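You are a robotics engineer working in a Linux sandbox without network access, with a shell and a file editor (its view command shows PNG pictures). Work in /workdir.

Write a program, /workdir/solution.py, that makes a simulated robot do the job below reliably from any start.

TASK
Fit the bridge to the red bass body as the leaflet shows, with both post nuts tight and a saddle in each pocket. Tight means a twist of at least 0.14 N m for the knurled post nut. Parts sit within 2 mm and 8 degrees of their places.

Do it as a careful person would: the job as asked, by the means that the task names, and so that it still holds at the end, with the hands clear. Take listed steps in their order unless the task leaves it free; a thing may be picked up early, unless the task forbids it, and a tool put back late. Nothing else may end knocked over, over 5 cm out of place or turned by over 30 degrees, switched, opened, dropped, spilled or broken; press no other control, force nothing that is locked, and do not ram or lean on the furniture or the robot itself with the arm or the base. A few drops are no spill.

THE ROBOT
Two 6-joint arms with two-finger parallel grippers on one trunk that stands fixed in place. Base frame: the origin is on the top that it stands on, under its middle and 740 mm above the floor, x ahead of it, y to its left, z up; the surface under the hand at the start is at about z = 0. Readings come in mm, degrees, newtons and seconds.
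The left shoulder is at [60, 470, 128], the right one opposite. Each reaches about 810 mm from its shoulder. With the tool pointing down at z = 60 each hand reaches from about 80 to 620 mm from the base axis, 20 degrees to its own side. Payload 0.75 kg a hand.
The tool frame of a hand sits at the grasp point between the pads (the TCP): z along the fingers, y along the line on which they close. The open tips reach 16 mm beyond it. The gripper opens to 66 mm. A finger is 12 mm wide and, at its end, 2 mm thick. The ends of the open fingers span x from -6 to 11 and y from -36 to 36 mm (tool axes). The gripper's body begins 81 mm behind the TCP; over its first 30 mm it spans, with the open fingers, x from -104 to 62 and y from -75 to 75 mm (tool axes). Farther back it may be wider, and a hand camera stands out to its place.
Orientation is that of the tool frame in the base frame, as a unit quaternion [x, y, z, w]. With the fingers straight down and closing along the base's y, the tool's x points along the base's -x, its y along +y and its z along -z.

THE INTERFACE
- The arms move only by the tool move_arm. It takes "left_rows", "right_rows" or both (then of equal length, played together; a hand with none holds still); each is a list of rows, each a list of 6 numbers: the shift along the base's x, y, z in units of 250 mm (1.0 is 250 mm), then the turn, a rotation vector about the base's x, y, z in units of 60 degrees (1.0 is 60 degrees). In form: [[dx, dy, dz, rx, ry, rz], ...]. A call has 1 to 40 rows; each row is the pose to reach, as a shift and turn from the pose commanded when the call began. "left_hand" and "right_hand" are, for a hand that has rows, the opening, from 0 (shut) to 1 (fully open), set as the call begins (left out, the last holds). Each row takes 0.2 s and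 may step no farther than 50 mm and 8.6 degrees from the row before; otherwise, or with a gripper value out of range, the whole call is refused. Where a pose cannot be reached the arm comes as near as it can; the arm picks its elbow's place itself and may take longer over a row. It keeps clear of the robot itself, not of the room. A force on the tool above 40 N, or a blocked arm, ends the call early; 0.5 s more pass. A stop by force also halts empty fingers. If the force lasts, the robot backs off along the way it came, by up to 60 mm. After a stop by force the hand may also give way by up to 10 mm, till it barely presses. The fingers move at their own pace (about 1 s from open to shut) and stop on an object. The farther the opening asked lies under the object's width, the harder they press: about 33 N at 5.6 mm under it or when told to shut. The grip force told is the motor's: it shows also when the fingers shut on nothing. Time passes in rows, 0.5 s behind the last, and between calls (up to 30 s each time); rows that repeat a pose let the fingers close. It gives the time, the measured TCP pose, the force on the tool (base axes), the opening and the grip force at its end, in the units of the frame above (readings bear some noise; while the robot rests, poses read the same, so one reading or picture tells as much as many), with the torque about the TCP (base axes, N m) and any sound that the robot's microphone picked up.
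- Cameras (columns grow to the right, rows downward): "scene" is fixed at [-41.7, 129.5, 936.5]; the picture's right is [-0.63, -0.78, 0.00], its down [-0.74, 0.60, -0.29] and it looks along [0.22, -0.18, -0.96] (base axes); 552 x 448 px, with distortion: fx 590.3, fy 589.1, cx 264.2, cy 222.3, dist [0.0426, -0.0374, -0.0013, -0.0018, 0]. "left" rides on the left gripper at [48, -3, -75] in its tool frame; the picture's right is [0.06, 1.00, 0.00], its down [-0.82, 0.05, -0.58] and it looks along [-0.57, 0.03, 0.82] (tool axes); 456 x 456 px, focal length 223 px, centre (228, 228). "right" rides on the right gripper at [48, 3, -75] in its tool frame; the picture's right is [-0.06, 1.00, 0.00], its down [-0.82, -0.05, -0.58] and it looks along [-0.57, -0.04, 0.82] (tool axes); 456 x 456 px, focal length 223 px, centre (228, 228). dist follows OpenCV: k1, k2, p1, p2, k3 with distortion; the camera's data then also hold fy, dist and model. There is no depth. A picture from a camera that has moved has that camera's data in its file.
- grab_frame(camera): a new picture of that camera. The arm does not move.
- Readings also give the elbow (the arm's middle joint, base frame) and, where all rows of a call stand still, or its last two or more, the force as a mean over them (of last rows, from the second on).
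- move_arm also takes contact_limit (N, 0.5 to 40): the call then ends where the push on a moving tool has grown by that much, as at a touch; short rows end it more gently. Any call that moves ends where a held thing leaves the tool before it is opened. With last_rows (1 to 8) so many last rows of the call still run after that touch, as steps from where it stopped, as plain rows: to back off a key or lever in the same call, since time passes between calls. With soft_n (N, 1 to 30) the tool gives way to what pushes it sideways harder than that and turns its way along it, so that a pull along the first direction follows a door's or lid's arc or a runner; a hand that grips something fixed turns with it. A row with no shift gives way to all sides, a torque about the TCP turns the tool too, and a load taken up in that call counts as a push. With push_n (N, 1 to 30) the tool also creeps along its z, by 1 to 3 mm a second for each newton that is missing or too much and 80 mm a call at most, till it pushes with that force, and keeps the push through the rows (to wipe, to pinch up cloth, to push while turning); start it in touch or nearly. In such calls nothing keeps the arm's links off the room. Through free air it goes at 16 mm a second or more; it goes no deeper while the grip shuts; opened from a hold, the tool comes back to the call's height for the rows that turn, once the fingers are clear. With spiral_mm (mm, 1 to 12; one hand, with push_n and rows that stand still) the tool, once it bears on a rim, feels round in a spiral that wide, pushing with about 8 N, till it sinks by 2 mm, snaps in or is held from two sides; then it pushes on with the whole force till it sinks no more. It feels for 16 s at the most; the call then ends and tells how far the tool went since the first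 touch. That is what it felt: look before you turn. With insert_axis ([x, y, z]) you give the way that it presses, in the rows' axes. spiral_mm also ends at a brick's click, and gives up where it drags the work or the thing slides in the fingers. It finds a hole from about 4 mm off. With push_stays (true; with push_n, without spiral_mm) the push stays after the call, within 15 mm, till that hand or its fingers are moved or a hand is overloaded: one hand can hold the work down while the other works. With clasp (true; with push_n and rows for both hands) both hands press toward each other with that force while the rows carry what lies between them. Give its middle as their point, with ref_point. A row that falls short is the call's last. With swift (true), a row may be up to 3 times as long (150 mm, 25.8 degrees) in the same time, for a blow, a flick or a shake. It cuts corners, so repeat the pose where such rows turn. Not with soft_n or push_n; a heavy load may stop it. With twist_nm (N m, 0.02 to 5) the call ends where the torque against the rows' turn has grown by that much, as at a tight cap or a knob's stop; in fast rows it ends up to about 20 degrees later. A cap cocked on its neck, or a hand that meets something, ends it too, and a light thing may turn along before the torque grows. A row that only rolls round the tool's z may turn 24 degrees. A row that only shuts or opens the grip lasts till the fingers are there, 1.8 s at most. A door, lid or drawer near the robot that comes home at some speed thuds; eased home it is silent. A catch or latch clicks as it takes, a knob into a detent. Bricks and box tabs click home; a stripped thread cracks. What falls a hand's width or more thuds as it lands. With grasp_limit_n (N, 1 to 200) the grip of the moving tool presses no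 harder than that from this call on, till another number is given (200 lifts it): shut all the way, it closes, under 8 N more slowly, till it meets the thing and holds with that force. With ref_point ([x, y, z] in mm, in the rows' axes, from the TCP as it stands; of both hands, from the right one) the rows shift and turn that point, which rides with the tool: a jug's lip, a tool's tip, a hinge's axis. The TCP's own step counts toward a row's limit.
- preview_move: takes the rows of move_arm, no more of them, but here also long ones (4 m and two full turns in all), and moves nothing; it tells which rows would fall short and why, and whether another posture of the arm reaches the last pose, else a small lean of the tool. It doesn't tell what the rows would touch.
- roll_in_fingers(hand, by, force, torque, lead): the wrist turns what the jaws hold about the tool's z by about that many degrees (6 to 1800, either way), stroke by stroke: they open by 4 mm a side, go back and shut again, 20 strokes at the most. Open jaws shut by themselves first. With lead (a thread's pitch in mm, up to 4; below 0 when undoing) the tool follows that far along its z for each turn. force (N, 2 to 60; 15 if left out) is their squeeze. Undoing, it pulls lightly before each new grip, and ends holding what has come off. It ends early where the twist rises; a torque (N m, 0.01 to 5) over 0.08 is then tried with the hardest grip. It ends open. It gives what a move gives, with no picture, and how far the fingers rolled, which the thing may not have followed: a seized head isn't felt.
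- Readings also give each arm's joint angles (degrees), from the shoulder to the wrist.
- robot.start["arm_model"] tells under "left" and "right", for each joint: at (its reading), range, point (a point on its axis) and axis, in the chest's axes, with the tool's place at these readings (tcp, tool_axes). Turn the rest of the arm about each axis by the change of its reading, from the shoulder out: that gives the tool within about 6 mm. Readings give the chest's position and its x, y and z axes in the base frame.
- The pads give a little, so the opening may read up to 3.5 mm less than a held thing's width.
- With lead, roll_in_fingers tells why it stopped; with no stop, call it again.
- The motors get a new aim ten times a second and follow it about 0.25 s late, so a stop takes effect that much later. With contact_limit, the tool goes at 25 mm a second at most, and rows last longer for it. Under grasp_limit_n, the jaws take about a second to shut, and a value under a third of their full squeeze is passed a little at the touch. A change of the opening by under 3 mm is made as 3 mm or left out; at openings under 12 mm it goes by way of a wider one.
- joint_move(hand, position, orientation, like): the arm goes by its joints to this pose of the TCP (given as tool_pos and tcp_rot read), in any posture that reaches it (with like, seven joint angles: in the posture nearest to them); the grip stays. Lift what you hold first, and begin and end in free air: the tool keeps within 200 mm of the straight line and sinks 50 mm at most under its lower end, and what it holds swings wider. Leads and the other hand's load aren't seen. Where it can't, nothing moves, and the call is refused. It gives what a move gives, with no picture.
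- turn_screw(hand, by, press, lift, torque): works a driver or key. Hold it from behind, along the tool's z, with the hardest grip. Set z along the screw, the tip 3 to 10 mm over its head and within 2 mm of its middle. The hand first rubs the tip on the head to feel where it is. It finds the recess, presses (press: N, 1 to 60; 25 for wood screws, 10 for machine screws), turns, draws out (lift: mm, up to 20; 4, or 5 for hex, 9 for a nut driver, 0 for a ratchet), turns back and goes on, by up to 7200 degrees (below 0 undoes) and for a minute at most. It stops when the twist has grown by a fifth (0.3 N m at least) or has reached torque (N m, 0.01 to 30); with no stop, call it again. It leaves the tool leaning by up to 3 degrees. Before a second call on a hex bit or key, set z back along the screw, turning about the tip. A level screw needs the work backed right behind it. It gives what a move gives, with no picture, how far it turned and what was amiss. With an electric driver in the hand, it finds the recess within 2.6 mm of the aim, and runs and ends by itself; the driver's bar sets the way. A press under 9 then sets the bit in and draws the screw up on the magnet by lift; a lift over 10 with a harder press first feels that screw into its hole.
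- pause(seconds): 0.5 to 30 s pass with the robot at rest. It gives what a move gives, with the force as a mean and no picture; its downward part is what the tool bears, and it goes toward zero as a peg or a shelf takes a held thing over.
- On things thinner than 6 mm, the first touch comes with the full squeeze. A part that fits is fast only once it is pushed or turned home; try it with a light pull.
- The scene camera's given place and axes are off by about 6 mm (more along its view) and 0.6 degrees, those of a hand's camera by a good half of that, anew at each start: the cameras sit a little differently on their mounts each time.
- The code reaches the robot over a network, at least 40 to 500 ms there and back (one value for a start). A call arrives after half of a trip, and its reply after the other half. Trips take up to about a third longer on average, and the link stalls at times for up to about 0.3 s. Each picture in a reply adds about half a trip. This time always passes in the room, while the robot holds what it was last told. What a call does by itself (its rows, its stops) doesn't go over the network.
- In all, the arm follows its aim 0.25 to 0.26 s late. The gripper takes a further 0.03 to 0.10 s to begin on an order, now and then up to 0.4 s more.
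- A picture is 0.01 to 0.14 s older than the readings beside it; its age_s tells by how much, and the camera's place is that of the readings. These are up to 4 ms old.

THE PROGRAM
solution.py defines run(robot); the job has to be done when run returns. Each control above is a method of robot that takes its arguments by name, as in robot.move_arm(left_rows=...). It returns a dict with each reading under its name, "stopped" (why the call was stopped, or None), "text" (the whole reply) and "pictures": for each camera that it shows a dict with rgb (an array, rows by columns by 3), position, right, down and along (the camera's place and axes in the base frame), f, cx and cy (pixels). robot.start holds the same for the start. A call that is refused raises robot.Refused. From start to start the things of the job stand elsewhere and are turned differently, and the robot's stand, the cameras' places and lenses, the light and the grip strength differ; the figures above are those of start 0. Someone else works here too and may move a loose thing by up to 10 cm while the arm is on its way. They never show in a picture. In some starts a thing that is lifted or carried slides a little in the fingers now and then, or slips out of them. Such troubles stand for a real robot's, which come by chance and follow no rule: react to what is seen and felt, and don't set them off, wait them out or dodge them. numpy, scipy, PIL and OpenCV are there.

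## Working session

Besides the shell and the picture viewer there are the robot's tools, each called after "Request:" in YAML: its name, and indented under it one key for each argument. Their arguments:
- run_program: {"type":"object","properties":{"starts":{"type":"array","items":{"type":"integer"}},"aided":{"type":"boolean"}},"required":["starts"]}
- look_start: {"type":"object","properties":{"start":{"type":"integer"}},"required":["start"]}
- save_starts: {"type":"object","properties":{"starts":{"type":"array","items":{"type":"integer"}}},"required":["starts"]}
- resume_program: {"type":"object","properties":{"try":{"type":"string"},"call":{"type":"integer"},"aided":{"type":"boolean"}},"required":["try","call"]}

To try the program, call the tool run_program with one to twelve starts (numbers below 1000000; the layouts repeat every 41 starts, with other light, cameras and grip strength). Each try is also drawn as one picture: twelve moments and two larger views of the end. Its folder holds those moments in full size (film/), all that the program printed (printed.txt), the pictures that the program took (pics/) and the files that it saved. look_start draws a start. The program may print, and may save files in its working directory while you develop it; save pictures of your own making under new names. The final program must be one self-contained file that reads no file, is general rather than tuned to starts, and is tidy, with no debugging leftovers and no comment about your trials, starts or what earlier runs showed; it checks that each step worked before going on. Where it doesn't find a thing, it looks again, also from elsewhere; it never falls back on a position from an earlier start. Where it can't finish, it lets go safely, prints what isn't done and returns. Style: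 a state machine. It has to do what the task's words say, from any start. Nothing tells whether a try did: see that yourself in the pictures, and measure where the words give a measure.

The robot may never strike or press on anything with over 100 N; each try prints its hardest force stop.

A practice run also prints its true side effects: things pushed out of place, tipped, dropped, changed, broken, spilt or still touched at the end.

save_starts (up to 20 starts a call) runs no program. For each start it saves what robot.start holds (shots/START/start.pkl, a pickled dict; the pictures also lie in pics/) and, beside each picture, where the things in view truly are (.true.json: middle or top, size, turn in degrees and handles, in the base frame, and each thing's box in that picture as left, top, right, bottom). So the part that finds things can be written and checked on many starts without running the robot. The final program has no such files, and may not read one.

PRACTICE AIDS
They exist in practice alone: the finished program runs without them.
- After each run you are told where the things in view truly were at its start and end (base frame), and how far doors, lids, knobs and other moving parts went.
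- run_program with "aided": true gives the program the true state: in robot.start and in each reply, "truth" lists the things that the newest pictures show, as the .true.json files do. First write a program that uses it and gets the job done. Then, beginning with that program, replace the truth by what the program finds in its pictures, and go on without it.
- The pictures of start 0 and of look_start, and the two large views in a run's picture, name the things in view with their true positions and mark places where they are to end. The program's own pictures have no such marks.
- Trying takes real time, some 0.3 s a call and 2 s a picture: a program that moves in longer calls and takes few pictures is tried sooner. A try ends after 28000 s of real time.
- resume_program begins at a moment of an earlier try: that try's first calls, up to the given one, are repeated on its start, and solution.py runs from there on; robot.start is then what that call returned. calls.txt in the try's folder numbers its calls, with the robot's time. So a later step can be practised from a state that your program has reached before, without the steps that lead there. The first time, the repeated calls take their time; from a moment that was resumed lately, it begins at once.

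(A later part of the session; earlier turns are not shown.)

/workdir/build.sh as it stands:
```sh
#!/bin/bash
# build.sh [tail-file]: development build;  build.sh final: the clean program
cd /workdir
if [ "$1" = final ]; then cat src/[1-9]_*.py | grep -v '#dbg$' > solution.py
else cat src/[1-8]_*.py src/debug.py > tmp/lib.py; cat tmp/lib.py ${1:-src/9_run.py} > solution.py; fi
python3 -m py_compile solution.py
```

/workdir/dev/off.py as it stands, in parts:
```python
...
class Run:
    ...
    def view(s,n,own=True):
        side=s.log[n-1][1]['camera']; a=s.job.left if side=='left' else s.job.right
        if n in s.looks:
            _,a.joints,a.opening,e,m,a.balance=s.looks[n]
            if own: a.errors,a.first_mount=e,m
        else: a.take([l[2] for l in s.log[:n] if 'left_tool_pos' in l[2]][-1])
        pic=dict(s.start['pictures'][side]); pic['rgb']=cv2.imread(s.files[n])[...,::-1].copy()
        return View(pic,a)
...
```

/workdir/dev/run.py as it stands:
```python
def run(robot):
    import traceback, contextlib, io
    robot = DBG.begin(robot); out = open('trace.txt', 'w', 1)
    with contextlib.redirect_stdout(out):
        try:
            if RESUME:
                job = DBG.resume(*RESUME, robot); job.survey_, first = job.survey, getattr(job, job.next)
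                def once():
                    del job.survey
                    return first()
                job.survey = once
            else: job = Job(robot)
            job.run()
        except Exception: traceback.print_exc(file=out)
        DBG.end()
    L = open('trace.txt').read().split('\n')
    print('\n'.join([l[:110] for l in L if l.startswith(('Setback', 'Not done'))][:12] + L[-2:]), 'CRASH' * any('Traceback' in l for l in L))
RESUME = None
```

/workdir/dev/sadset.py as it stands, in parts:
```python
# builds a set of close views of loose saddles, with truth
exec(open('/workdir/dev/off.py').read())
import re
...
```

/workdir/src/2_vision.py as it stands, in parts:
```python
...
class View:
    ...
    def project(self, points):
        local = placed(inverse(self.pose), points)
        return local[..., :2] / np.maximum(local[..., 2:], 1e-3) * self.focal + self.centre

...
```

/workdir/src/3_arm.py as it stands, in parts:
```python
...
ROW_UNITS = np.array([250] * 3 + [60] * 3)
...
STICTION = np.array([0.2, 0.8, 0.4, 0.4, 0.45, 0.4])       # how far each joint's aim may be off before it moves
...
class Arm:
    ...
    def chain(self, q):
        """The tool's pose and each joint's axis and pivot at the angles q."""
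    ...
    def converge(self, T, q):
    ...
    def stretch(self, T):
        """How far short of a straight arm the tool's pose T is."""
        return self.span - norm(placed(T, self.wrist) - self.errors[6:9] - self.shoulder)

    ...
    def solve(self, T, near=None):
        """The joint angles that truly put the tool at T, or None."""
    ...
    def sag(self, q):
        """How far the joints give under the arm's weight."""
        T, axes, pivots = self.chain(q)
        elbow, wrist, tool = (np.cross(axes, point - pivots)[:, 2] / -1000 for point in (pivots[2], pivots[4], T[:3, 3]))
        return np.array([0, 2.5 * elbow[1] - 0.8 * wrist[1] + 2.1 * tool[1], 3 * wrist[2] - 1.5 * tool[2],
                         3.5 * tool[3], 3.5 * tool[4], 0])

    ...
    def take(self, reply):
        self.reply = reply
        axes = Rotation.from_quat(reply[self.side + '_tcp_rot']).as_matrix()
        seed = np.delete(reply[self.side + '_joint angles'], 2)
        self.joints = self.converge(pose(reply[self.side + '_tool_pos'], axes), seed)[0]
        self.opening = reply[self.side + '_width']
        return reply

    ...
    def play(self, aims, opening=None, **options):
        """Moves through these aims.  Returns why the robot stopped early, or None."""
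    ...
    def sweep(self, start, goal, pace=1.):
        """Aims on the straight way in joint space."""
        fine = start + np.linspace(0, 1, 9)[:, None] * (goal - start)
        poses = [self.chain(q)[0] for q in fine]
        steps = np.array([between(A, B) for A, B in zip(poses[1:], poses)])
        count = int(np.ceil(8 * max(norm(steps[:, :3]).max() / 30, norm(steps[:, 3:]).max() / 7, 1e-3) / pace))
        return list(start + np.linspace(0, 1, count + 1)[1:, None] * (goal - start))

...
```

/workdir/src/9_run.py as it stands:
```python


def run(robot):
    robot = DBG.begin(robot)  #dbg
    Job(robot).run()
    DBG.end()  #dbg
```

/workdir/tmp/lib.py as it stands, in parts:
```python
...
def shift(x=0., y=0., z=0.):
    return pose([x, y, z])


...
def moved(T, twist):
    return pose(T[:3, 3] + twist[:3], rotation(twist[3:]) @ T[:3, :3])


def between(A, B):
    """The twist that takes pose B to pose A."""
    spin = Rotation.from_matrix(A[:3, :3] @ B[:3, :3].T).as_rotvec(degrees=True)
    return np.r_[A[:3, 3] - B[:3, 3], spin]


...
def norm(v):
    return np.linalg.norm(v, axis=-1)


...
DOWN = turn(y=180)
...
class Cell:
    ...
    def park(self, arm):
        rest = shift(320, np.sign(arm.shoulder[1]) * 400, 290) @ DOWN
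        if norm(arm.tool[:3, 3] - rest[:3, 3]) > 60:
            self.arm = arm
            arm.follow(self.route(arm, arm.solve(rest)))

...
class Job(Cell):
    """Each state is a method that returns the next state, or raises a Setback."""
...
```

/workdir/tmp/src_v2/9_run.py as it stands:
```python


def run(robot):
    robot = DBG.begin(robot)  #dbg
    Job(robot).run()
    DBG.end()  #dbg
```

View /workdir/tmp/m.png

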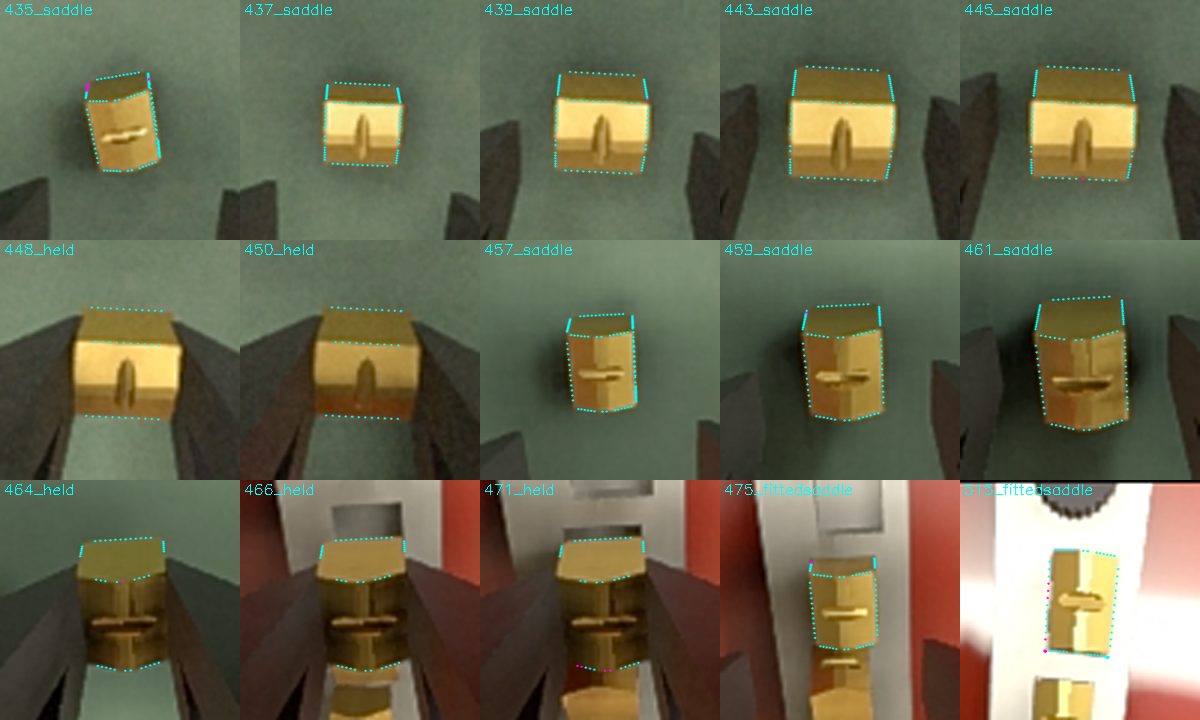

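```bash
cd /workdir && awk '/^#391 == choose/{f=1} f' runs/025_start4/trace.txt | head -48 | cut -c1-190 | tail -24; python3 - <<'EOF'
exec(open('/workdir/dev/off.py').read())
r=Run('025_start4'); ims=[]
for n in [g for g in r.grabs if 420<g<435]+[475,515,517]:
    v=r.view(n); c=v.project(np.array([275.,-96,62])).astype(int); h=60; c=np.clip(c,h,455-h)
    im=cv2.resize(v.rgb[c[1]-h:c[1]+h,c[0]-h:c[0]+h,::-1],None,fx=3,fy=3,interpolation=cv2.INTER_CUBIC); cv2.putText(im,str(n),(5,20),0,.7,(255,255,0),2); ims.append(im)
for n in range(426,436): print(n,r.log[n-1][0],[(t['centre'],t['yaw'],t['tilt']) for t in r.log[n-1][2].get('truth',[]) if 'saddle' in t['name'] and abs(t['centre'][0]-276)<8])
while len(ims)%3: ims.append(0*ims[0])
cv2.imwrite('/workdir/tmp/m.png',np.vstack([np.hstack(ims[i:i+3]) for i in range(0,len(ims),3)]))
EOF
```

```text
#416   land [ 1.03  0.08 -2.42 -0.08 -0.    0.07]
#417   land [-0.47 -0.34 -1.03 -0.08  0.12 -0.16]
#418   land [ 0.52  0.26 -0.01  0.04 -0.11 -0.05]
#419 measure saddle 84 0.93 [ 119.97   78.09   -3.04    0.99   -0.67 -179.9 ] 
#419 grasp off [ 0.57 -0.17 -0.2   0.04  0.11  0.44]
#422 in hand 39 0.95 change [-1.05 -0.17  1.14 -0.05 -0.04 -0.08] at [ 2.02 -0.17 21.64] width 10.8
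#422 == fit_saddle 4
#424 in hand 42 0.66 change [ 4.65  0.78  0.77  0.43 -1.34  0.34] at [ 6.67  0.62 22.41] width 10.8
#424 site 136 0.91 [-0.14  0.01  0.05  0.37 -0.18  0.05]
#424 part from place [ -6.13  -0.77  20.77  -3.46  -0.53 179.82] ('TRUE', [275.0, -98.0, 84.0], 93.0, 0)
#426   land [-0.41 -0.11 -1.06  0.09 -0.12 -0.16]
#427   land [-0.41 -0.22  0.42 -0.14  0.1  -0.16]
#428 in hand 46 0.69 change [ 0.58  0.1   0.91 -0.57 -5.09 -0.17] at [ 7.24  0.72 23.33] width 10.8
#428 site 137 0.93 [-0.1  -0.22 -0.04  0.3  -0.14 -0.01]
#428 part from place [ -1.08  -0.07   6.65  -8.3   -2.15 179.74] ('TRUE', [281.0, -97.0, 71.0], 93.0, 2)
#429 pressed [-0.03  1.38  1.98  0.52 -0.23  0.02]
#431 == inspect 4
#432 site 149 0.9 [ 0.09  0.23  0.07  0.35 -0.16 -0.08]
#432 fitted saddle 56 0.8 [-0.53 -0.1  -1.82 -0.27 -1.15  0.16] ('TRUE', [297.0, -98.0, 60.0], 93.0, 0)
#432 == choose 4
#432 == approach 5
#432 plan saddle left 8.3 False [376.33 165.79  20.7    0.     0.     0.  ]
#435 measure saddle 106 0.92 [373.82 165.03  -1.22  -0.58  -0.08  13.17] 
#435 plan saddle left 8.5 False [374.37 162.66  19.48  -0.     0.   -76.83]
426 move_arm [([281.0, -97.0, 69.0], 93.0, 1)]
427 move_arm [([281.0, -97.0, 71.0], 93.0, 2)]
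428 grab_frame [([281.0, -97.0, 71.0], 93.0, 2)]
429 move_arm [([283.0, -96.0, 65.0], 93.0, 6)]
430 move_arm [([274.0, -97.0, 62.0], 93.0, 54)]
431 move_arm [([274.0, -97.0, 62.0], 93.0, 54)]
432 grab_frame [([274.0, -97.0, 62.0], 93.0, 54)]
433 move_arm [([274.0, -97.0, 62.0], 93.0, 54)]
434 move_arm [([274.0, -97.0, 62.0], 93.0, 54)]
435 grab_frame [([274.0, -97.0, 62.0], 93.0, 54)]
```

View /workdir/tmp/m.png

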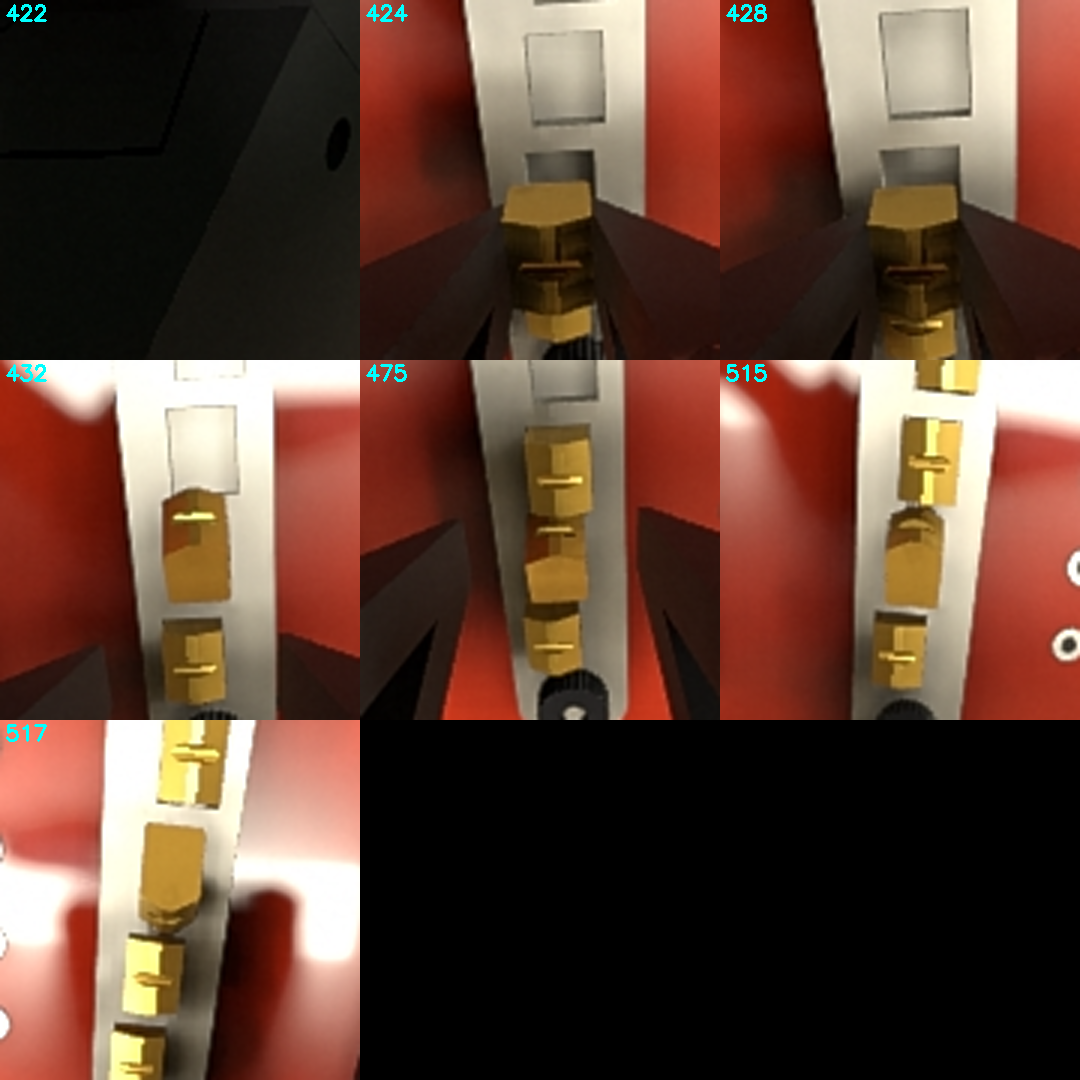

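```bash
cd /workdir && cat > tmp/st.py <<'EOF'
exec(open('/workdir/dev/off.py').read())
def show(d,a,b):
    r=Run(d); print(d)
    for n in range(a,b):
        name,k,o=r.log[n-1]
        if name!='move_arm': continue
        side='left' if 'left_rows' in k else 'right'
        rows=np.array(k[side+'_rows']); q=o[side+'_joint angles']
        print(n,len(rows),'last',(rows[-1]*ROW_UNITS).round(1),'pos',o[side+'_tool_pos'],'q',[q[i] for i in (0,1,3,4,5,6)],'F',o[side+'_wrist_force'],'w',o[side+'_width'],'STOP' if o['stopped'] else '')
if __name__=='__main__':
    for a in sys.argv[1:]:
        d,i,j=a.split(':'); show(d,int(i),int(j))
EOF
python3 tmp/st.py 025_start17:126:135 025_start17:156:176 025_start28:191:200 025_start28:226:236
```

```text
025_start17
126 5 last [0. 0. 0. 0. 0. 0.] pos [377.9, -290.6, 76.7] q [27.7, 7.9, 110.1, 3.5, 62.1, 168.3] F [3.0, 1.3, -1.7] w 25.9 
127 19 last [ -0.    0.    0.   -0.2   1.4 -24. ] pos [378.0, -290.5, 77.1] q [27.6, 7.9, 110.1, 3.7, 62.1, -167.7] F [-0.4, 0.8, -0.9] w 25.9 
129 5 last [0. 0. 0. 0. 0. 0.] pos [377.7, -290.0, 77.2] q [27.7, 7.9, 110.0, 3.8, 62.2, -167.7] F [-3.7, -2.0, 0.7] w 16.9 
130 19 last [ 0.  -0.  -0.   0.2 -1.4 24. ] pos [376.2, -290.2, 76.7] q [27.8, 7.9, 110.1, 3.7, 62.6, 24.3] F [-2.3, -0.5, -0.2] w 16.6 STOP
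131 5 last [0. 0. 0. 0. 0. 0.] pos [376.6, -290.7, 76.8] q [27.8, 7.9, 110.1, 3.5, 62.5, 23.9] F [0.2, 0.5, -0.7] w 26.3 
132 4 last [-0.   0.   0.   0.9 -1.2 24.2] pos [376.2, -289.8, 76.9] q [27.8, 7.9, 110.1, 3.9, 62.5, -0.8] F [-2.0, 0.6, -2.0] w 26.3 
134 21 last [ 3.9  0.4 -0.6  1.3 -0.5  0.5] pos [380.0, -290.1, 75.6] q [26.8, 8.2, 110.1, 5.3, 61.7, -2.8] F [-4.7, -3.1, -0.9] w 26.3 
025_start17
156 5 last [ 0.  -0.  -0.  -0.1  0.2 -3. ] pos [381.0, -292.2, 75.6] q [27.1, 8.1, 110.1, 4.1, 61.5, 56.9] F [-3.9, -3.5, -0.4] w 16.6 
157 5 last [ 0.  -0.  -0.  -0.1  0.2 -3. ] pos [381.0, -292.3, 75.6] q [27.1, 8.1, 110.1, 4.0, 61.6, 59.5] F [-0.1, -1.5, -0.1] w 16.6 
158 5 last [ 0.  -0.  -0.  -0.1  0.2 -3. ] pos [380.9, -292.5, 75.6] q [27.1, 8.1, 110.1, 4.0, 61.6, 63.0] F [0.4, -2.1, -0.8] w 16.6 
159 5 last [0. 0. 0. 0. 0. 0.] pos [380.4, -291.7, 75.6] q [27.2, 8.1, 110.1, 4.0, 61.7, 64.2] F [-1.1, -0.9, -1.5] w 25.6 
160 14 last [  -0.1   -0.1   -0.    -3.5    9.  -127.8] pos [379.7, -291.3, 77.0] q [26.9, 9.0, 108.6, 4.7, 64.1, -167.8] F [-7.3, -3.0, -0.9] w 25.6 
162 21 last [-1.9 -0.6  1.4 -1.2 -0.1 -0. ] pos [379.3, -290.6, 77.3] q [27.7, 9.2, 108.1, 3.3, 64.7, -166.7] F [-0.2, -0.3, 0.9] w 25.6 
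164 21 last [-0.5  0.1  0.2  0.5 -0.8  0.1] pos [377.2, -290.6, 75.5] q [27.8, 8.8, 109.1, 3.4, 63.7, -167.1] F [-2.2, -1.0, -1.2] w 25.6 
166 21 last [ 0.5  0.   0.9  0.4 -0.5  0.2] pos [378.2, -290.4, 77.8] q [27.7, 8.3, 109.4, 3.6, 63.1, -167.5] F [1.1, 1.3, -0.4] w 25.6 
168 5 last [ 0. -0.  0. -0.  0.  0.] pos [378.0, -289.7, 77.6] q [27.7, 8.3, 109.4, 3.7, 63.1, -167.6] F [-1.5, 0.0, 0.2] w 16.9 
169 19 last [ 0.  -0.  -0.   0.1 -1.6 24.5] pos [383.8, -290.7, 79.3] q [27.2, 8.3, 109.0, 3.7, 62.4, -152.5] F [1.2, -3.3, -0.6] w 2.9 STOP
170 5 last [0. 0. 0. 0. 0. 0.] pos [381.1, -290.2, 79.3] q [27.6, 8.3, 109.0, 3.5, 62.9, -152.6] F [3.2, 1.7, 0.9] w 25.9 
171 10 last [   0.1    0.1    0.    -3.1    8.  -152.1] pos [376.8, -305.1, 79.0] q [26.3, 7.8, 109.8, 2.4, 64.9, -2.1] F [-11.0, -13.4, 13.3] w 25.2 
173 22 last [-3.4  6.  -3.7  1.   0.3  1.6] pos [377.7, -303.3, 79.1] q [26.1, 7.4, 110.2, 3.3, 63.8, -3.0] F [-15.0, -17.7, 16.1] w 24.8 
175 22 last [ 2.   8.9 -1.4  0.8 -0.4  0.1] pos [379.4, -302.3, 79.4] q [25.9, 7.8, 109.7, 3.6, 64.1, -3.5] F [1.4, -0.5, -0.9] w 25.9 STOP
025_start28
191 22 last [ 0.9 -0.9  0.9 -0.1 -0.3 -5.7] pos [422.5, 13.1, 74.2] q [51.3, 54.5, 31.6, 0.8, 92.4, 80.9] F [-3.8, 4.4, -2.4] w 26.7 
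193 21 last [-0.1 -0.6  1.3 -0.2 -0.2 -3.6] pos [421.2, 11.6, 81.5] q [51.4, 53.9, 31.3, 0.9, 92.7, 77.4] F [-11.6, 14.4, -2.9] w 26.7 
194 5 last [ 0.  0. -0.  0. -0.  0.] pos [421.3, 11.3, 81.5] q [51.5, 54.0, 31.3, 0.9, 92.7, 77.5] F [-10.3, 13.5, -0.1] w 16.7 
195 27 last [ -0.2  -0.1   0.   -0.7   8.8 112.2] pos [420.1, 11.8, 79.8] q [51.6, 52.5, 34.6, 0.9, 90.4, 57.0] F [-1.8, 2.9, -1.0] w 16.7 STOP
196 5 last [0. 0. 0. 0. 0. 0.] pos [420.9, 10.5, 84.4] q [51.6, 52.9, 32.7, 0.8, 91.5, 58.1] F [-10.2, 13.3, -2.3] w 26.4 
197 5 last [ -0.1  -0.1   0.    0.9  -2.5 -57. ] pos [420.7, 10.7, 85.3] q [51.1, 53.8, 30.9, 2.1, 93.0, 0.7] F [-10.7, 13.0, -1.9] w 26.4 
199 21 last [ 3.3 -1.4 -2.8  0.1  0.4  1. ] pos [424.5, 10.1, 78.6] q [50.8, 56.8, 26.5, 2.3, 95.3, 1.4] F [-7.0, 8.9, -3.5] w 26.4 
025_start28
226 21 last [ 1.3 -2.1  0.6 -0.9 -0.9  0.8] pos [427.3, 8.5, 78.2] q [51.7, 59.3, 21.5, -0.6, 97.6, 169.7] F [-1.8, 2.9, -0.8] w 25.4 
228 21 last [-3.1  3.2 -1.5 -0.5  0.8  0.6] pos [422.1, 10.8, 76.2] q [51.6, 55.6, 29.2, 0.3, 93.8, 170.5] F [-2.0, 4.1, 0.3] w 25.4 
230 5 last [ 0.  0.  0.  0. -0.  0.] pos [422.4, 10.9, 74.5] q [51.6, 55.6, 29.5, 0.3, 93.5, 170.5] F [9.5, -12.8, 4.9] w 16.7 
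231 36 last [-0.  -0.   0.  -0.3  1.4 22. ] pos [422.4, 10.8, 74.4] q [51.6, 55.3, 30.0, 0.3, 93.1, 167.7] F [11.1, -12.4, 7.1] w 17.1 STOP
232 5 last [0. 0. 0. 0. 0. 0.] pos [425.8, 12.6, 74.4] q [51.3, 55.2, 30.3, 0.2, 92.7, 168.4] F [10.8, -12.6, 4.9] w 25.7 
233 11 last [   0.2   -0.2    0.     1.9   -4.1 -167.6] pos [421.5, 12.6, 76.4] q [51.4, 62.4, 15.6, 0.8, 103.1, 1.0] F [-4.2, 5.4, 0.1] w 26.0 
235 22 last [ 5.1 -5.1  3.9 -2.6 -0.8  1.3] pos [425.3, 7.8, 66.4] q [51.2, 65.1, 12.3, 1.4, 102.9, 1.8] F [2.8, -2.4, -4.4] w 26.0 
```

```bash
cd /workdir && cat > tmp/st2.py <<'EOF'
exec(open('/workdir/dev/off.py').read())
for d in ['024_start0','024_start9','024_start34']+['025_start%d'%s for s in (17,34,23,4,7,28)]:
    r=Run(d); C={a.side:a.commanded.copy() for a in r.job.arms}; H=None; A={a.side:a for a in r.job.arms}
    for n,(name,k,o) in enumerate(r.log,1):
        if name!='move_arm': continue
        side='left' if 'left_rows' in k else 'right'; a=A[side]; row=np.array(k[side+'_rows'][-1])*ROW_UNITS
        q0=a.joints.copy(); a.take(o); q=a.joints
        if H is None:
            if o['stopped']:
                off=a.converge(C[side],q0)[0]-q0; off[5]=0
                H=[(a.chain(q)[0],0*off),(a.chain(q+off)[0],off)]; hs=side; n0=n; print(d,n,'off',off,'sag',-a.sag(q))
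            else: C[side]=moved(C[side],row)
        elif side==hs:
            if o['stopped'] or n>n0+70: break
            H=[(moved(c,row),f) for c,f in H]
            if len(k[side+'_rows'])>20 or abs(row[5])>100: 
                if n<n0+8 or abs(row[5])>100: print('    ',n,'roll %4d'%(q[5]-q0[5]),*[(a.converge(c,q)[0]-f-q) for c,f in H])
EOF
python3 tmp/st2.py | cut -c1-150 | head -70
```

```text
024_start0 153 off [ 0.07 -1.31 -0.51 -0.03  0.46  0.  ] sag [-0.   -1.06 -0.42  0.03 -0.   -0.  ]
     157 roll   -1 [-0.12  0.19 -0.14  0.15  0.07  0.67] [-0.03  0.2  -0.15 -0.05  0.07  0.83]
024_start9 159 off [-0.06 -1.14 -0.08  0.1  -0.16  0.  ] sag [-0.   -1.46 -0.44 -0.01 -0.03 -0.  ]
     161 roll  146 [ -0.39  -8.87  18.3    0.84 -11.79  -1.21] [-0.07 -2.33  5.49 -0.13 -3.03 -1.18]
     163 roll    0 [ -0.35  -8.08  15.72   0.98 -10.14  -0.7 ] [-0.03 -0.8   1.41  0.02 -0.62 -0.73]
     165 roll    0 [-0.2  -3.01  6.62  1.33 -5.54 -1.2 ] [ 0.11  1.33 -1.77  0.4   1.03 -1.  ]
024_start34 129 off [-0.   -0.83 -0.6   0.03  0.09  0.  ] sag [-0.   -0.96 -0.41  0.02 -0.02 -0.  ]
     133 roll    0 [-0.09 -0.1  -0.35  0.18  0.54  0.44] [-0.01 -0.09 -0.35 -0.02  0.54  0.61]
     135 roll    0 [ 0.04 -0.2  -0.18  0.11  0.14  0.7 ] [ 0.12 -0.19 -0.19 -0.08  0.14  0.86]
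025_start17 130 off [ 0.04 -0.89 -0.3  -0.25 -0.07  0.  ] sag [-0.   -0.72 -0.4   0.04  0.01 -0.  ]
     134 roll   -1 [ 0.24 -0.14  0.06 -0.41 -0.14  0.84] [-0.06 -0.1   0.06  0.23 -0.11  0.26]
     160 roll -231 [ 0.12 -1.01  1.58  0.21 -2.68  0.06] [ 0.01  0.47 -0.43  0.31  0.38 -0.03]
025_start34 135 off [ 0.06 -0.84 -0.44  0.04  0.05  0.  ] sag [-0.   -0.95 -0.41  0.02 -0.02 -0.  ]
     139 roll    0 [-0.   -0.13  0.09  0.14 -0.08  1.  ] [ 0.07 -0.13  0.09 -0.05 -0.08  1.15]
     165 roll -233 [ 0.34 -1.03  1.9  -0.46 -2.97  0.99] [ 0.17  0.44 -0.4  -0.12  0.27  0.72]
025_start23 128 off [ 0.13 -1.19 -0.99 -0.24  0.64  0.  ] sag [-0.   -1.05 -0.43  0.03  0.   -0.  ]
     132 roll   -1 [ 0.5  -0.48  0.41 -1.15 -0.57  1.48] [-0.11 -0.1  -0.13  0.35  0.24  0.44]
     134 roll    0 [ 0.36 -0.56  0.54 -1.18 -0.98  1.5 ] [-0.26 -0.18 -0.02  0.33 -0.17  0.42]
025_start4 169 off [ 0.08 -1.45 -0.77 -0.08  0.85  0.  ] sag [-0.   -1.05 -0.43 -0.    0.02 -0.  ]
     173 roll    0 [-0.21 -0.19  0.02  0.49  0.13  0.5 ] [-0.13 -0.17  0.    0.28  0.15  0.66]
     199 roll -232 [ 0.22 -1.4   2.75 -0.39 -3.8   1.06] [-0.05  0.35 -0.07  0.27 -0.1   0.64]
025_start7 147 off [ 0.2  -0.97 -0.68 -0.26  0.33  0.  ] sag [-0.   -1.16 -0.44 -0.01  0.   -0.  ]
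     151 roll   -2 [ 0.33 -0.29  0.41 -1.   -0.54  2.17] [-0.11 -0.1   0.08  0.14 -0.13  1.48]
     177 roll -230 [-0.07 -1.72  3.46  0.7  -4.18  0.75] [ 0.05  0.16  0.25  0.41 -0.3   0.91]
025_start28 149 off [ 0.01 -0.69 -1.39  0.03  0.51  0.  ] sag [-0.   -1.48 -0.43  0.02 -0.04 -0.  ]
     153 roll    1 [-0.3   0.1   0.79  0.88 -0.66 -1.1 ] [-0.02  0.52 -0.04  0.04 -0.06 -0.86]
     155 roll    0 [-0.36 -0.41  0.74  0.98 -0.3  -1.13] [-0.08 -0.02 -0.02  0.13  0.29 -0.88]
     183 roll  204 [ -1.29  -8.46  17.05   0.1  -10.74  27.24] [-1.42 -0.15  0.69  0.54  0.38 27.42]
```

```bash
cd /workdir && python3 tmp/st.py 025_start34:412:430 | cut -c1-150; for s in 17 34 23 4 7 28; do grep -h "  land" runs/025_start$s/trace.txt | sed 's/.*\[//; s/\]//' | python3 -c "
import sys,numpy as np
A=np.array([l.split() for l in sys.stdin],float); print($s,len(A),'rms',np.sqrt((A**2).mean(0)).round(2),'|z| pct',np.percentile(abs(A[:,2]),[50,75,90,100]).round(1))"; done; grep -c "tight route" runs/025_start*/trace.txt
```

```text
025_start34
412 25 last [ -0.1  -0.2 -25.4  -0.2   0.2  -0.4] pos [341.3, 42.1, 43.7] q [60.6, 52.9, 40.6, 1.9, 83.8, -140.5] F [6.6, 10.3, 1.3] w 25.9 
414 30 last [ -1.4  -0.4 -18.2  -0.5   0.5  -0.3] pos [337.7, 41.7, 20.8] q [60.8, 54.1, 42.7, 2.1, 81.5, -140.5] F [1.7, 3.2, -0.7] w 25.9 
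415 27 last [ 0.3 -0.5  0.6 -0.1  0.1 -0.1] pos [339.3, 42.9, 30.2] q [60.7, 53.4, 42.2, 2.2, 81.8, -140.3] F [1.3, 2.4, 1.7] w 25.9 
416 27 last [-0.5 -1.  -4.1 -0.5  0.3  0. ] pos [338.6, 41.8, 24.8] q [60.7, 54.3, 41.6, 2.3, 82.4, -140.3] F [-1.1, -1.7, 0.9] w 25.9 
418 27 last [-0.3 -0.8 -1.3 -0.1  0.   0.5] pos [337.7, 40.3, 19.5] q [60.7, 54.0, 43.1, 2.3, 81.4, -140.8] F [2.8, 4.4, -0.3] w 25.9 
419 27 last [ 0.2  0.1  1.3 -0.   0.   0. ] pos [338.0, 40.4, 23.1] q [60.6, 53.9, 42.7, 2.4, 81.8, -140.8] F [4.4, 8.3, 2.0] w 25.9 
420 27 last [ 0.1  0.1 -0.5 -0.1 -0.   0.1] pos [337.4, 39.8, 18.8] q [60.6, 54.4, 42.5, 2.3, 81.9, -140.9] F [5.6, 10.5, -1.1] w 25.9 
422 27 last [ 0.1  0.5  1.9  0.1 -0.1 -0.3] pos [338.9, 41.7, 26.4] q [60.6, 54.4, 41.1, 2.3, 83.0, -140.7] F [-2.8, -6.3, -0.4] w 25.9 
423 27 last [-0.5 -0.5 -2.1 -0.1  0.  -0. ] pos [337.7, 39.7, 23.4] q [60.7, 53.9, 42.5, 2.1, 82.2, -140.4] F [-6.4, -11.8, -1.5] w 25.9 
424 27 last [ 0.1  0.5 -0.5  0.1  0.1  0.1] pos [338.9, 39.3, 18.6] q [60.5, 54.4, 42.6, 2.4, 81.8, -140.9] F [7.2, 11.7, 0.7] w 25.9 
426 27 last [-0.3  0.7  2.2  0.1 -0.1 -0.1] pos [337.8, 39.4, 18.6] q [60.6, 54.4, 42.4, 2.2, 82.1, -140.6] F [-3.3, -7.3, -2.2] w 25.9 
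427 27 last [ 0.1  0.6  2.   0.2 -0.1  0. ] pos [338.0, 41.8, 27.0] q [60.7, 54.1, 41.6, 2.3, 82.6, -140.6] F [0.1, 2.0, 1.7] w 25.9 
428 27 last [ 0.1 -0.5 -2.2 -0.2  0.1 -0. ] pos [337.2, 40.4, 18.5] q [60.7, 54.6, 42.2, 2.2, 82.1, -140.4] F [2.5, 3.7, -1.8] w 25.9 
17 35 rms [0.71 0.69 0.75 0.16 0.17 0.17] |z| pct [0.6 1.  1.2 1.7]
34 63 rms [0.8  0.98 2.81 0.26 0.21 0.13] |z| pct [ 1.2  2.9  4.1 10.3]
23 68 rms [0.81 0.95 1.84 0.25 0.17 0.12] |z| pct [1.  1.8 3.1 5.7]
4 50 rms [0.6  0.75 1.19 0.21 0.18 0.13] |z| pct [0.5 1.2 2.  3.1]
7 123 rms [0.72 0.77 1.91 0.23 0.16 0.16] |z| pct [1.1 2.1 3.2 6.4]
28 37 rms [0.83 1.02 2.31 0.31 0.23 0.15] |z| pct [0.9 1.9 2.9 9.9]
runs/025_start17/trace.txt:0
runs/025_start23/trace.txt:2
runs/025_start28/trace.txt:0
runs/025_start34/trace.txt:0
runs/025_start4/trace.txt:0
runs/025_start7/trace.txt:0
```

```bash
cd /workdir && cp dev/run.py tmp/run_keep.py && cat > dev/x5.py <<'EOF'
def run(robot):
    job=Job(robot); arm=job.right; job.park(job.left); rng=np.random.default_rng(1); out=[]
    def dither(q,amp,half,count,sign=np.ones(6),end=0.):
        rows=[]
        for i,s in enumerate(np.linspace(amp,end,count)): rows+=[q+STICTION*sign*s*(-1)**i]*half
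        return rows+[q]
    anti=np.array([1,1,-1,1,1,1]); big3=np.array([1,1,1.6,1,1,1]); anti3=np.array([1,1,-1.6,1,1,1])
    for p in ([280,-110,150],[340,50,150],[450,10,150]):
        T=shift(*p)@DOWN; q=arm.solve(T)
        if q is None: print('no',p); continue
        arm.play(arm.sweep(arm.aim,q))
        swing=norm((arm.chain(q+STICTION)[0]-arm.chain(q-STICTION)[0])[:3,3]); A=min(1.8,48/swing)
        V={'now':dither(q,A,1,26),'anti':dither(q,1.8,1,26,anti),'anti3':dither(q,1.8,1,26,anti3),'h2':dither(q,1.3,2,18),'h2anti':dither(q,1.3,2,18,anti),'h3':dither(q,1.3,3,12),'long':dither(q,A,1,38,end=0.3)}
        print(p,'swing %.0f stretch %.0f'%(swing,arm.stretch(T)))
        for name,rows in V.items():
            E=[]
            for k in range(6):
                pre=q+STICTION*rng.choice([-1.,1.],6)*1.0
                arm.play([(pre+q)/2+0*pre,pre+(pre-q)*.7]+[pre+(pre-q)*.7]); 
                try: arm.play([q]+rows)
                except robot.Refused: print(name,'refused'); arm.play([q]); break
                E.append(np.r_[arm.joints-q,between(arm.tool,T)[:3]])
            E=np.array(E); out.append((p,name,E))
            if len(E): print('  %-7s'%name,'sd',E[:,:5].std(0).round(2),'xyz',E[:,6:].std(0).round(1),'mean z %.1f'%E[:,8].mean())
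    pickle.dump(out,open('land.pkl','wb'))
EOF
./build.sh dev/x5.py
```

```text
(no output)
```

Request:
run_program:
  starts: [34,23]
  aided: true

```text
start 34: the program ran to its end; ended at 373 s after 86 calls; force stops 0; side effects: none; picture: runs/026_start34/film.png
truly, at the start (base frame, mm): bridge bar middle [403.0, -39.0, 5.0], turned -108.0 degrees; brass saddle middle [519.0, -48.0, 8.0], turned 20.0 degrees; brass saddle middle [185.0, -235.0, 8.0], turned -2.0 degrees; brass saddle middle [113.0, -63.0, 8.0], turned -165.0 degrees; brass saddle middle [345.0, 38.0, 8.0], turned 112.0 degrees; knurled post nut middle [589.0, 45.0, 5.0], turned 147.0 degrees; knurled post nut middle [80.0, -155.0, 5.0], turned -139.0 degrees; alnico bar middle [358.0, 485.0, 18.0], turned -90.0 degrees; red bass body middle [383.0, -374.0, 32.0], turned -90.0 degrees; brass base plate middle [283.0, 485.0, 26.0], turned -90.0 degrees; pickup leaflet middle [642.0, 300.0, 133.0], turned -90.0 degrees; bridge leaflet middle [642.0, -230.0, 133.0], turned -90.0 degrees; pole piece middle [301.0, 161.0, 19.0], turned 90.0 degrees; pole piece middle [265.0, 161.0, 19.0], turned 90.0 degrees
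truly, at the end (base frame, mm): bridge bar middle [403.0, -39.0, 5.0], turned -108.0 degrees; brass saddle middle [519.0, -48.0, 8.0], turned 20.0 degrees; brass saddle middle [185.0, -235.0, 8.0], turned -2.0 degrees; brass saddle middle [113.0, -63.0, 8.0], turned -165.0 degrees; brass saddle middle [345.0, 38.0, 8.0], turned 112.0 degrees; knurled post nut middle [589.0, 45.0, 5.0], turned 147.0 degrees; knurled post nut middle [80.0, -155.0, 5.0], turned -139.0 degrees; pole piece middle [301.0, 59.0, 19.0], turned 90.0 degrees; pole piece middle [265.0, 59.0, 19.0], turned 90.0 degrees; pole piece middle [301.0, 93.0, 19.0], turned 90.0 degrees; pole piece middle [301.0, 127.0, 19.0], turned 90.0 degrees; wound coil middle [368.0, 110.0, 6.0], turned -88.0 degrees; red bass body middle [383.0, -374.0, 32.0], turned -90.0 degrees; brass base plate middle [283.0, 485.0, 26.0], turned -90.0 degrees; alnico bar middle [358.0, 485.0, 18.0], turned -90.0 degrees; wound coil middle [428.0, 110.0, 6.0], turned -93.0 degrees
[280, -110, 150] swing 18 stretch 129
  now     sd [0.09 0.14 0.15 0.06 0.25] xyz [0.6 0.5 1.3] mean z -1.1
  anti    sd [0.07 0.1  0.12 0.11 0.18] xyz [0.6 0.4 0.9] mean z -1.2
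  anti3   sd [0.06 0.07 0.15 0.08 0.16] xyz [0.4 0.4 1.2] mean z -1.2
  h2      sd [0.03 0.12 0.08 0.06 0.16] xyz [0.4 0.3 0.8] mean z -0.8
  h2anti  sd [0.07 0.11 0.17 0.11 0.11] xyz [0.4 0.4 1.1] mean z -0.6
  h3      sd [0.04 0.14 0.19 0.06 0.28] xyz [0.3 0.5 1.2] mean z 0.0
  long    sd [0.12 0.09 0.2  0.1  0.2 ] xyz [0.8 0.5 1. ] mean z -0.9
no [340, 50, 150]
no [450, 10, 150]

start 23: the program ran to its end; ended at 365 s after 86 calls; force stops 0; side effects: none; picture: runs/026_start23/film.png
truly, at the start (base frame, mm): bridge bar middle [271.0, 72.0, 5.0], turned -59.0 degrees; brass saddle middle [24.0, 95.0, 8.0], turned -175.0 degrees; brass saddle middle [371.0, 88.0, 8.0], turned 116.0 degrees; brass saddle middle [74.0, 43.0, 8.0], turned 112.0 degrees; brass saddle middle [357.0, 151.0, 8.0], turned -154.0 degrees; knurled post nut middle [172.0, 39.0, 5.0], turned -12.0 degrees; knurled post nut middle [144.0, 146.0, 5.0], turned 169.0 degrees; wound coil middle [328.0, 260.0, 6.0], turned -93.0 degrees; wound coil middle [268.0, 260.0, 6.0], turned -88.0 degrees; bridge leaflet middle [551.0, -80.0, 133.0], turned -90.0 degrees; red bass body middle [283.0, -224.0, 32.0], turned -90.0 degrees; pole piece middle [201.0, 209.0, 19.0], turned 90.0 degrees; pole piece middle [201.0, 243.0, 19.0], turned 90.0 degrees; pole piece middle [201.0, 277.0, 19.0], turned 90.0 degrees; pole piece middle [201.0, 311.0, 19.0], turned 90.0 degrees; pole piece middle [165.0, 209.0, 19.0], turned 90.0 degrees
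truly, at the end (base frame, mm): bridge bar middle [271.0, 72.0, 5.0], turned -59.0 degrees; brass saddle middle [24.0, 95.0, 8.0], turned -175.0 degrees; brass saddle middle [371.0, 88.0, 8.0], turned 116.0 degrees; brass saddle middle [74.0, 43.0, 8.0], turned 112.0 degrees; brass saddle middle [357.0, 151.0, 8.0], turned -154.0 degrees; knurled post nut middle [172.0, 39.0, 5.0], turned -12.0 degrees; knurled post nut middle [144.0, 146.0, 5.0], turned 169.0 degrees; red bass body middle [283.0, -224.0, 32.0], turned -90.0 degrees; bridge leaflet middle [551.0, -80.0, 133.0], turned -90.0 degrees; pickup leaflet middle [542.0, 450.0, 133.0], turned -90.0 degrees; pole piece middle [201.0, 311.0, 19.0], turned 90.0 degrees; wound coil middle [328.0, 260.0, 6.0], turned -93.0 degrees; pole piece middle [201.0, 277.0, 19.0], turned 90.0 degrees; wound coil middle [268.0, 260.0, 6.0], turned -88.0 degrees; pole piece middle [165.0, 311.0, 19.0], turned 90.0 degrees; pole piece middle [201.0, 243.0, 19.0], turned 90.0 degrees
[280, -110, 150] swing 18 stretch 129
  now     sd [0.03 0.07 0.13 0.03 0.07] xyz [0.4 0.4 0.7] mean z -3.4
  anti    sd [0.07 0.14 0.16 0.08 0.08] xyz [0.5 0.6 1. ] mean z -3.7
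  anti3   sd [0.05 0.12 0.17 0.08 0.15] xyz [0.3 0.4 1.1] mean z -3.4
  h2      sd [0.09 0.11 0.16 0.06 0.1 ] xyz [0.4 0.8 1. ] mean z -2.8
  h2anti  sd [0.04 0.08 0.11 0.09 0.09] xyz [0.4 0.3 0.6] mean z -3.1
  h3      sd [0.07 0.16 0.18 0.1  0.1 ] xyz [0.5 0.6 1.1] mean z -2.9
  long    sd [0.04 0.08 0.11 0.12 0.13] xyz [0.3 0.4 0.5] mean z -2.1
no [340, 50, 150]
no [450, 10, 150]
```

```bash
cd /workdir && python3 - <<'EOF'
s=open('dev/x5.py').read()
s=s.replace("for p in ([280,-110,150],[340,50,150],[450,10,150]):\n        T=shift(*p)@DOWN;","for want in (60,30,14):\n        p=min(([60+.5*r,-470+.866*r,115] for r in range(300,700,2)),key=lambda p:abs(arm.stretch(shift(*p)@DOWN)-want)); p=np.round(p)\n        T=shift(*p)@DOWN;")
s=s.replace("'anti3':dither(q,1.8,1,26,anti3),","")
open('dev/x5.py','w').write(s)
EOF
./build.sh dev/x5.py
```

```text
(no output)
```

Request:
run_program:
  starts: [34,23]
  aided: true

```text
start 34: the program ran to its end; ended at 977 s after 220 calls; force stops 0; side effects: none; picture: runs/027_start34/film.png
truly, at the start (base frame, mm): bridge bar middle [403.0, -39.0, 5.0], turned -108.0 degrees; brass saddle middle [519.0, -48.0, 8.0], turned 20.0 degrees; brass saddle middle [185.0, -235.0, 8.0], turned -2.0 degrees; brass saddle middle [113.0, -63.0, 8.0], turned -165.0 degrees; brass saddle middle [345.0, 38.0, 8.0], turned 112.0 degrees; knurled post nut middle [589.0, 45.0, 5.0], turned 147.0 degrees; knurled post nut middle [80.0, -155.0, 5.0], turned -139.0 degrees; alnico bar middle [358.0, 485.0, 18.0], turned -90.0 degrees; red bass body middle [383.0, -374.0, 32.0], turned -90.0 degrees; brass base plate middle [283.0, 485.0, 26.0], turned -90.0 degrees; pickup leaflet middle [642.0, 300.0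, 133.0], turned -90.0 degrees; bridge leaflet middle [642.0, -230.0, 133.0], turned -90.0 degrees; pole piece middle [301.0, 161.0, 19.0], turned 90.0 degrees; pole piece middle [265.0, 161.0, 19.0], turned 90.0 degrees
truly, at the end (base frame, mm): bridge bar middle [403.0, -39.0, 5.0], turned -108.0 degrees; brass saddle middle [519.0, -48.0, 8.0], turned 20.0 degrees; brass saddle middle [113.0, -63.0, 8.0], turned -165.0 degrees; brass saddle middle [345.0, 38.0, 8.0], turned 112.0 degrees; knurled post nut middle [589.0, 45.0, 5.0], turned 147.0 degrees; knurled post nut middle [80.0, -155.0, 5.0], turned -139.0 degrees; pole piece middle [301.0, 59.0, 19.0], turned 90.0 degrees; pole piece middle [301.0, 93.0, 19.0], turned 90.0 degrees; wound coil middle [368.0, 110.0, 6.0], turned -88.0 degrees; pole piece middle [301.0, 127.0, 19.0], turned 90.0 degrees; wound coil middle [428.0, 110.0, 6.0], turned -93.0 degrees; pole piece middle [301.0, 161.0, 19.0], turned 90.0 degrees; pole piece middle [265.0, 161.0, 19.0], turned 90.0 degrees; brass base plate middle [283.0, 485.0, 26.0], turned -90.0 degrees; alnico bar middle [358.0, 485.0, 18.0], turned -90.0 degrees; red bass body middle [383.0, -374.0, 32.0], turned -90.0 degrees
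[317. -25. 115.] swing 21 stretch 59
  now     sd [0.03 0.18 0.25 0.06 0.22] xyz [0.5 0.4 2.5] mean z -0.5
  anti    sd [0.04 0.25 0.27 0.1  0.25] xyz [0.4 0.6 2.1] mean z 0.5
  h2      sd [0.06 0.19 0.16 0.05 0.13] xyz [0.8 0.4 2.1] mean z 0.1
  h2anti  sd [0.06 0.16 0.14 0.13 0.12] xyz [0.5 0.4 1.6] mean z -0.8
  h3      sd [0.05 0.15 0.34 0.11 0.16] xyz [0.5 0.9 1.9] mean z 0.8
  long    sd [0.06 0.14 0.26 0.09 0.16] xyz [0.8 0.5 0.9] mean z -0.3
[332.   1. 115.] swing 21 stretch 31
  now     sd [0.07 0.21 0.38 0.08 0.24] xyz [0.6 0.5 3.2] mean z -0.1
  anti    sd [0.05 0.21 0.34 0.1  0.26] xyz [0.3 0.4 2.3] mean z 0.4
  h2      sd [0.09 0.26 0.49 0.09 0.3 ] xyz [0.6 0.8 1.8] mean z -0.3
  h2anti  sd [0.04 0.13 0.32 0.08 0.14] xyz [0.6 0.5 2.4] mean z 0.6
  h3      sd [0.07 0.27 0.46 0.05 0.28] xyz [0.7 0.6 3.5] mean z 1.5
  long    sd [0.05 0.22 0.51 0.08 0.25] xyz [0.6 0.8 2.4] mean z 0.4
[341.  17. 115.] swing 22 stretch 14
  now     sd [0.07 0.32 0.41 0.07 0.25] xyz [0.5 0.5 2.4] mean z -3.4
  anti    sd [0.05 0.3  0.48 0.08 0.32] xyz [0.4 0.7 2.9] mean z 1.9
  h2      sd [0.06 0.25 0.49 0.08 0.29] xyz [0.7 0.4 3.1] mean z -2.2
  h2anti  sd [0.04 0.3  0.28 0.08 0.23] xyz [0.4 0.7 2.2] mean z -1.3
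  h3      sd [0.1  0.29 0.53 0.05 0.27] xyz [0.9 0.9 4.1] mean z 1.6
  long    sd [0.05 0.3  0.35 0.08 0.26] xyz [0.5 0.3 4. ] mean z -1.2

start 23: the program ran to its end; ended at 956 s after 220 calls; force stops 0; side effects: none; picture: runs/027_start23/film.png
truly, at the start (base frame, mm): bridge bar middle [271.0, 72.0, 5.0], turned -59.0 degrees; brass saddle middle [24.0, 95.0, 8.0], turned -175.0 degrees; brass saddle middle [371.0, 88.0, 8.0], turned 116.0 degrees; brass saddle middle [74.0, 43.0, 8.0], turned 112.0 degrees; brass saddle middle [357.0, 151.0, 8.0], turned -154.0 degrees; knurled post nut middle [172.0, 39.0, 5.0], turned -12.0 degrees; knurled post nut middle [144.0, 146.0, 5.0], turned 169.0 degrees; wound coil middle [328.0, 260.0, 6.0], turned -93.0 degrees; wound coil middle [268.0, 260.0, 6.0], turned -88.0 degrees; bridge leaflet middle [551.0, -80.0, 133.0], turned -90.0 degrees; red bass body middle [283.0, -224.0, 32.0], turned -90.0 degrees; pole piece middle [201.0, 209.0, 19.0], turned 90.0 degrees; pole piece middle [201.0, 243.0, 19.0], turned 90.0 degrees; pole piece middle [201.0, 277.0, 19.0], turned 90.0 degrees; pole piece middle [201.0, 311.0, 19.0], turned 90.0 degrees; pole piece middle [165.0, 209.0, 19.0], turned 90.0 degrees
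truly, at the end (base frame, mm): bridge bar middle [271.0, 72.0, 5.0], turned -59.0 degrees; brass saddle middle [24.0, 95.0, 8.0], turned -175.0 degrees; brass saddle middle [371.0, 88.0, 8.0], turned 116.0 degrees; brass saddle middle [74.0, 43.0, 8.0], turned 112.0 degrees; brass saddle middle [357.0, 151.0, 8.0], turned -154.0 degrees; knurled post nut middle [172.0, 39.0, 5.0], turned -12.0 degrees; knurled post nut middle [144.0, 146.0, 5.0], turned 169.0 degrees; bridge leaflet middle [551.0, -80.0, 133.0], turned -90.0 degrees; red bass body middle [283.0, -224.0, 32.0], turned -90.0 degrees; pole piece middle [201.0, 209.0, 19.0], turned 90.0 degrees; wound coil middle [328.0, 260.0, 6.0], turned -93.0 degrees; wound coil middle [268.0, 260.0, 6.0], turned -88.0 degrees; pole piece middle [165.0, 209.0, 19.0], turned 90.0 degrees; pole piece middle [201.0, 243.0, 19.0], turned 90.0 degrees; pickup leaflet middle [542.0, 450.0, 133.0], turned -90.0 degrees; pole piece middle [165.0, 243.0, 19.0], turned 90.0 degrees
[316. -27. 115.] swing 21 stretch 61
  now     sd [0.04 0.14 0.31 0.05 0.29] xyz [0.3 0.5 1.7] mean z -3.3
  anti    sd [0.04 0.23 0.26 0.06 0.29] xyz [0.5 0.5 3.2] mean z -3.3
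  h2      sd [0.04 0.12 0.15 0.04 0.19] xyz [0.5 0.3 1.4] mean z -1.5
  h2anti  sd [0.08 0.13 0.14 0.1  0.08] xyz [0.5 0.4 1.2] mean z -1.8
  h3      sd [0.07 0.24 0.29 0.07 0.18] xyz [0.5 0.9 1. ] mean z -3.2
  long    sd [0.06 0.19 0.22 0.05 0.14] xyz [0.3 0.5 1.7] mean z -0.3
[332.   1. 115.] swing 21 stretch 31
  now     sd [0.07 0.05 0.36 0.08 0.21] xyz [0.6 0.6 2.2] mean z -1.5
  anti    sd [0.06 0.1  0.48 0.07 0.33] xyz [0.7 0.4 2.9] mean z -1.5
  h2      sd [0.04 0.16 0.38 0.05 0.35] xyz [0.5 0.4 1.7] mean z -1.3
  h2anti  sd [0.07 0.11 0.42 0.07 0.32] xyz [0.5 0.7 1.9] mean z -3.6
  h3      sd [0.1  0.26 0.77 0.1  0.55] xyz [0.7 1.1 2.8] mean z -1.3
  long    sd [0.09 0.15 0.36 0.09 0.19] xyz [0.8 0.7 2.4] mean z -3.0
[341.  17. 115.] swing 22 stretch 13
  now     sd [0.05 0.34 0.76 0.07 0.48] xyz [0.7 0.4 1.3] mean z -0.4
  anti    sd [0.05 0.18 0.73 0.13 0.51] xyz [0.4 0.4 4.2] mean z -1.6
  h2      sd [0.05 0.5  0.55 0.07 0.37] xyz [0.5 0.5 5.1] mean z -0.3
  h2anti  sd [0.09 0.18 0.77 0.06 0.38] xyz [1.  0.8 4.3] mean z -0.1
  h3      sd [0.07 0.39 0.51 0.06 0.35] xyz [0.5 1.  3.8] mean z -0.1
  long    sd [0.04 0.13 0.59 0.06 0.34] xyz [0.5 0.6 3.9] mean z -2.0
```

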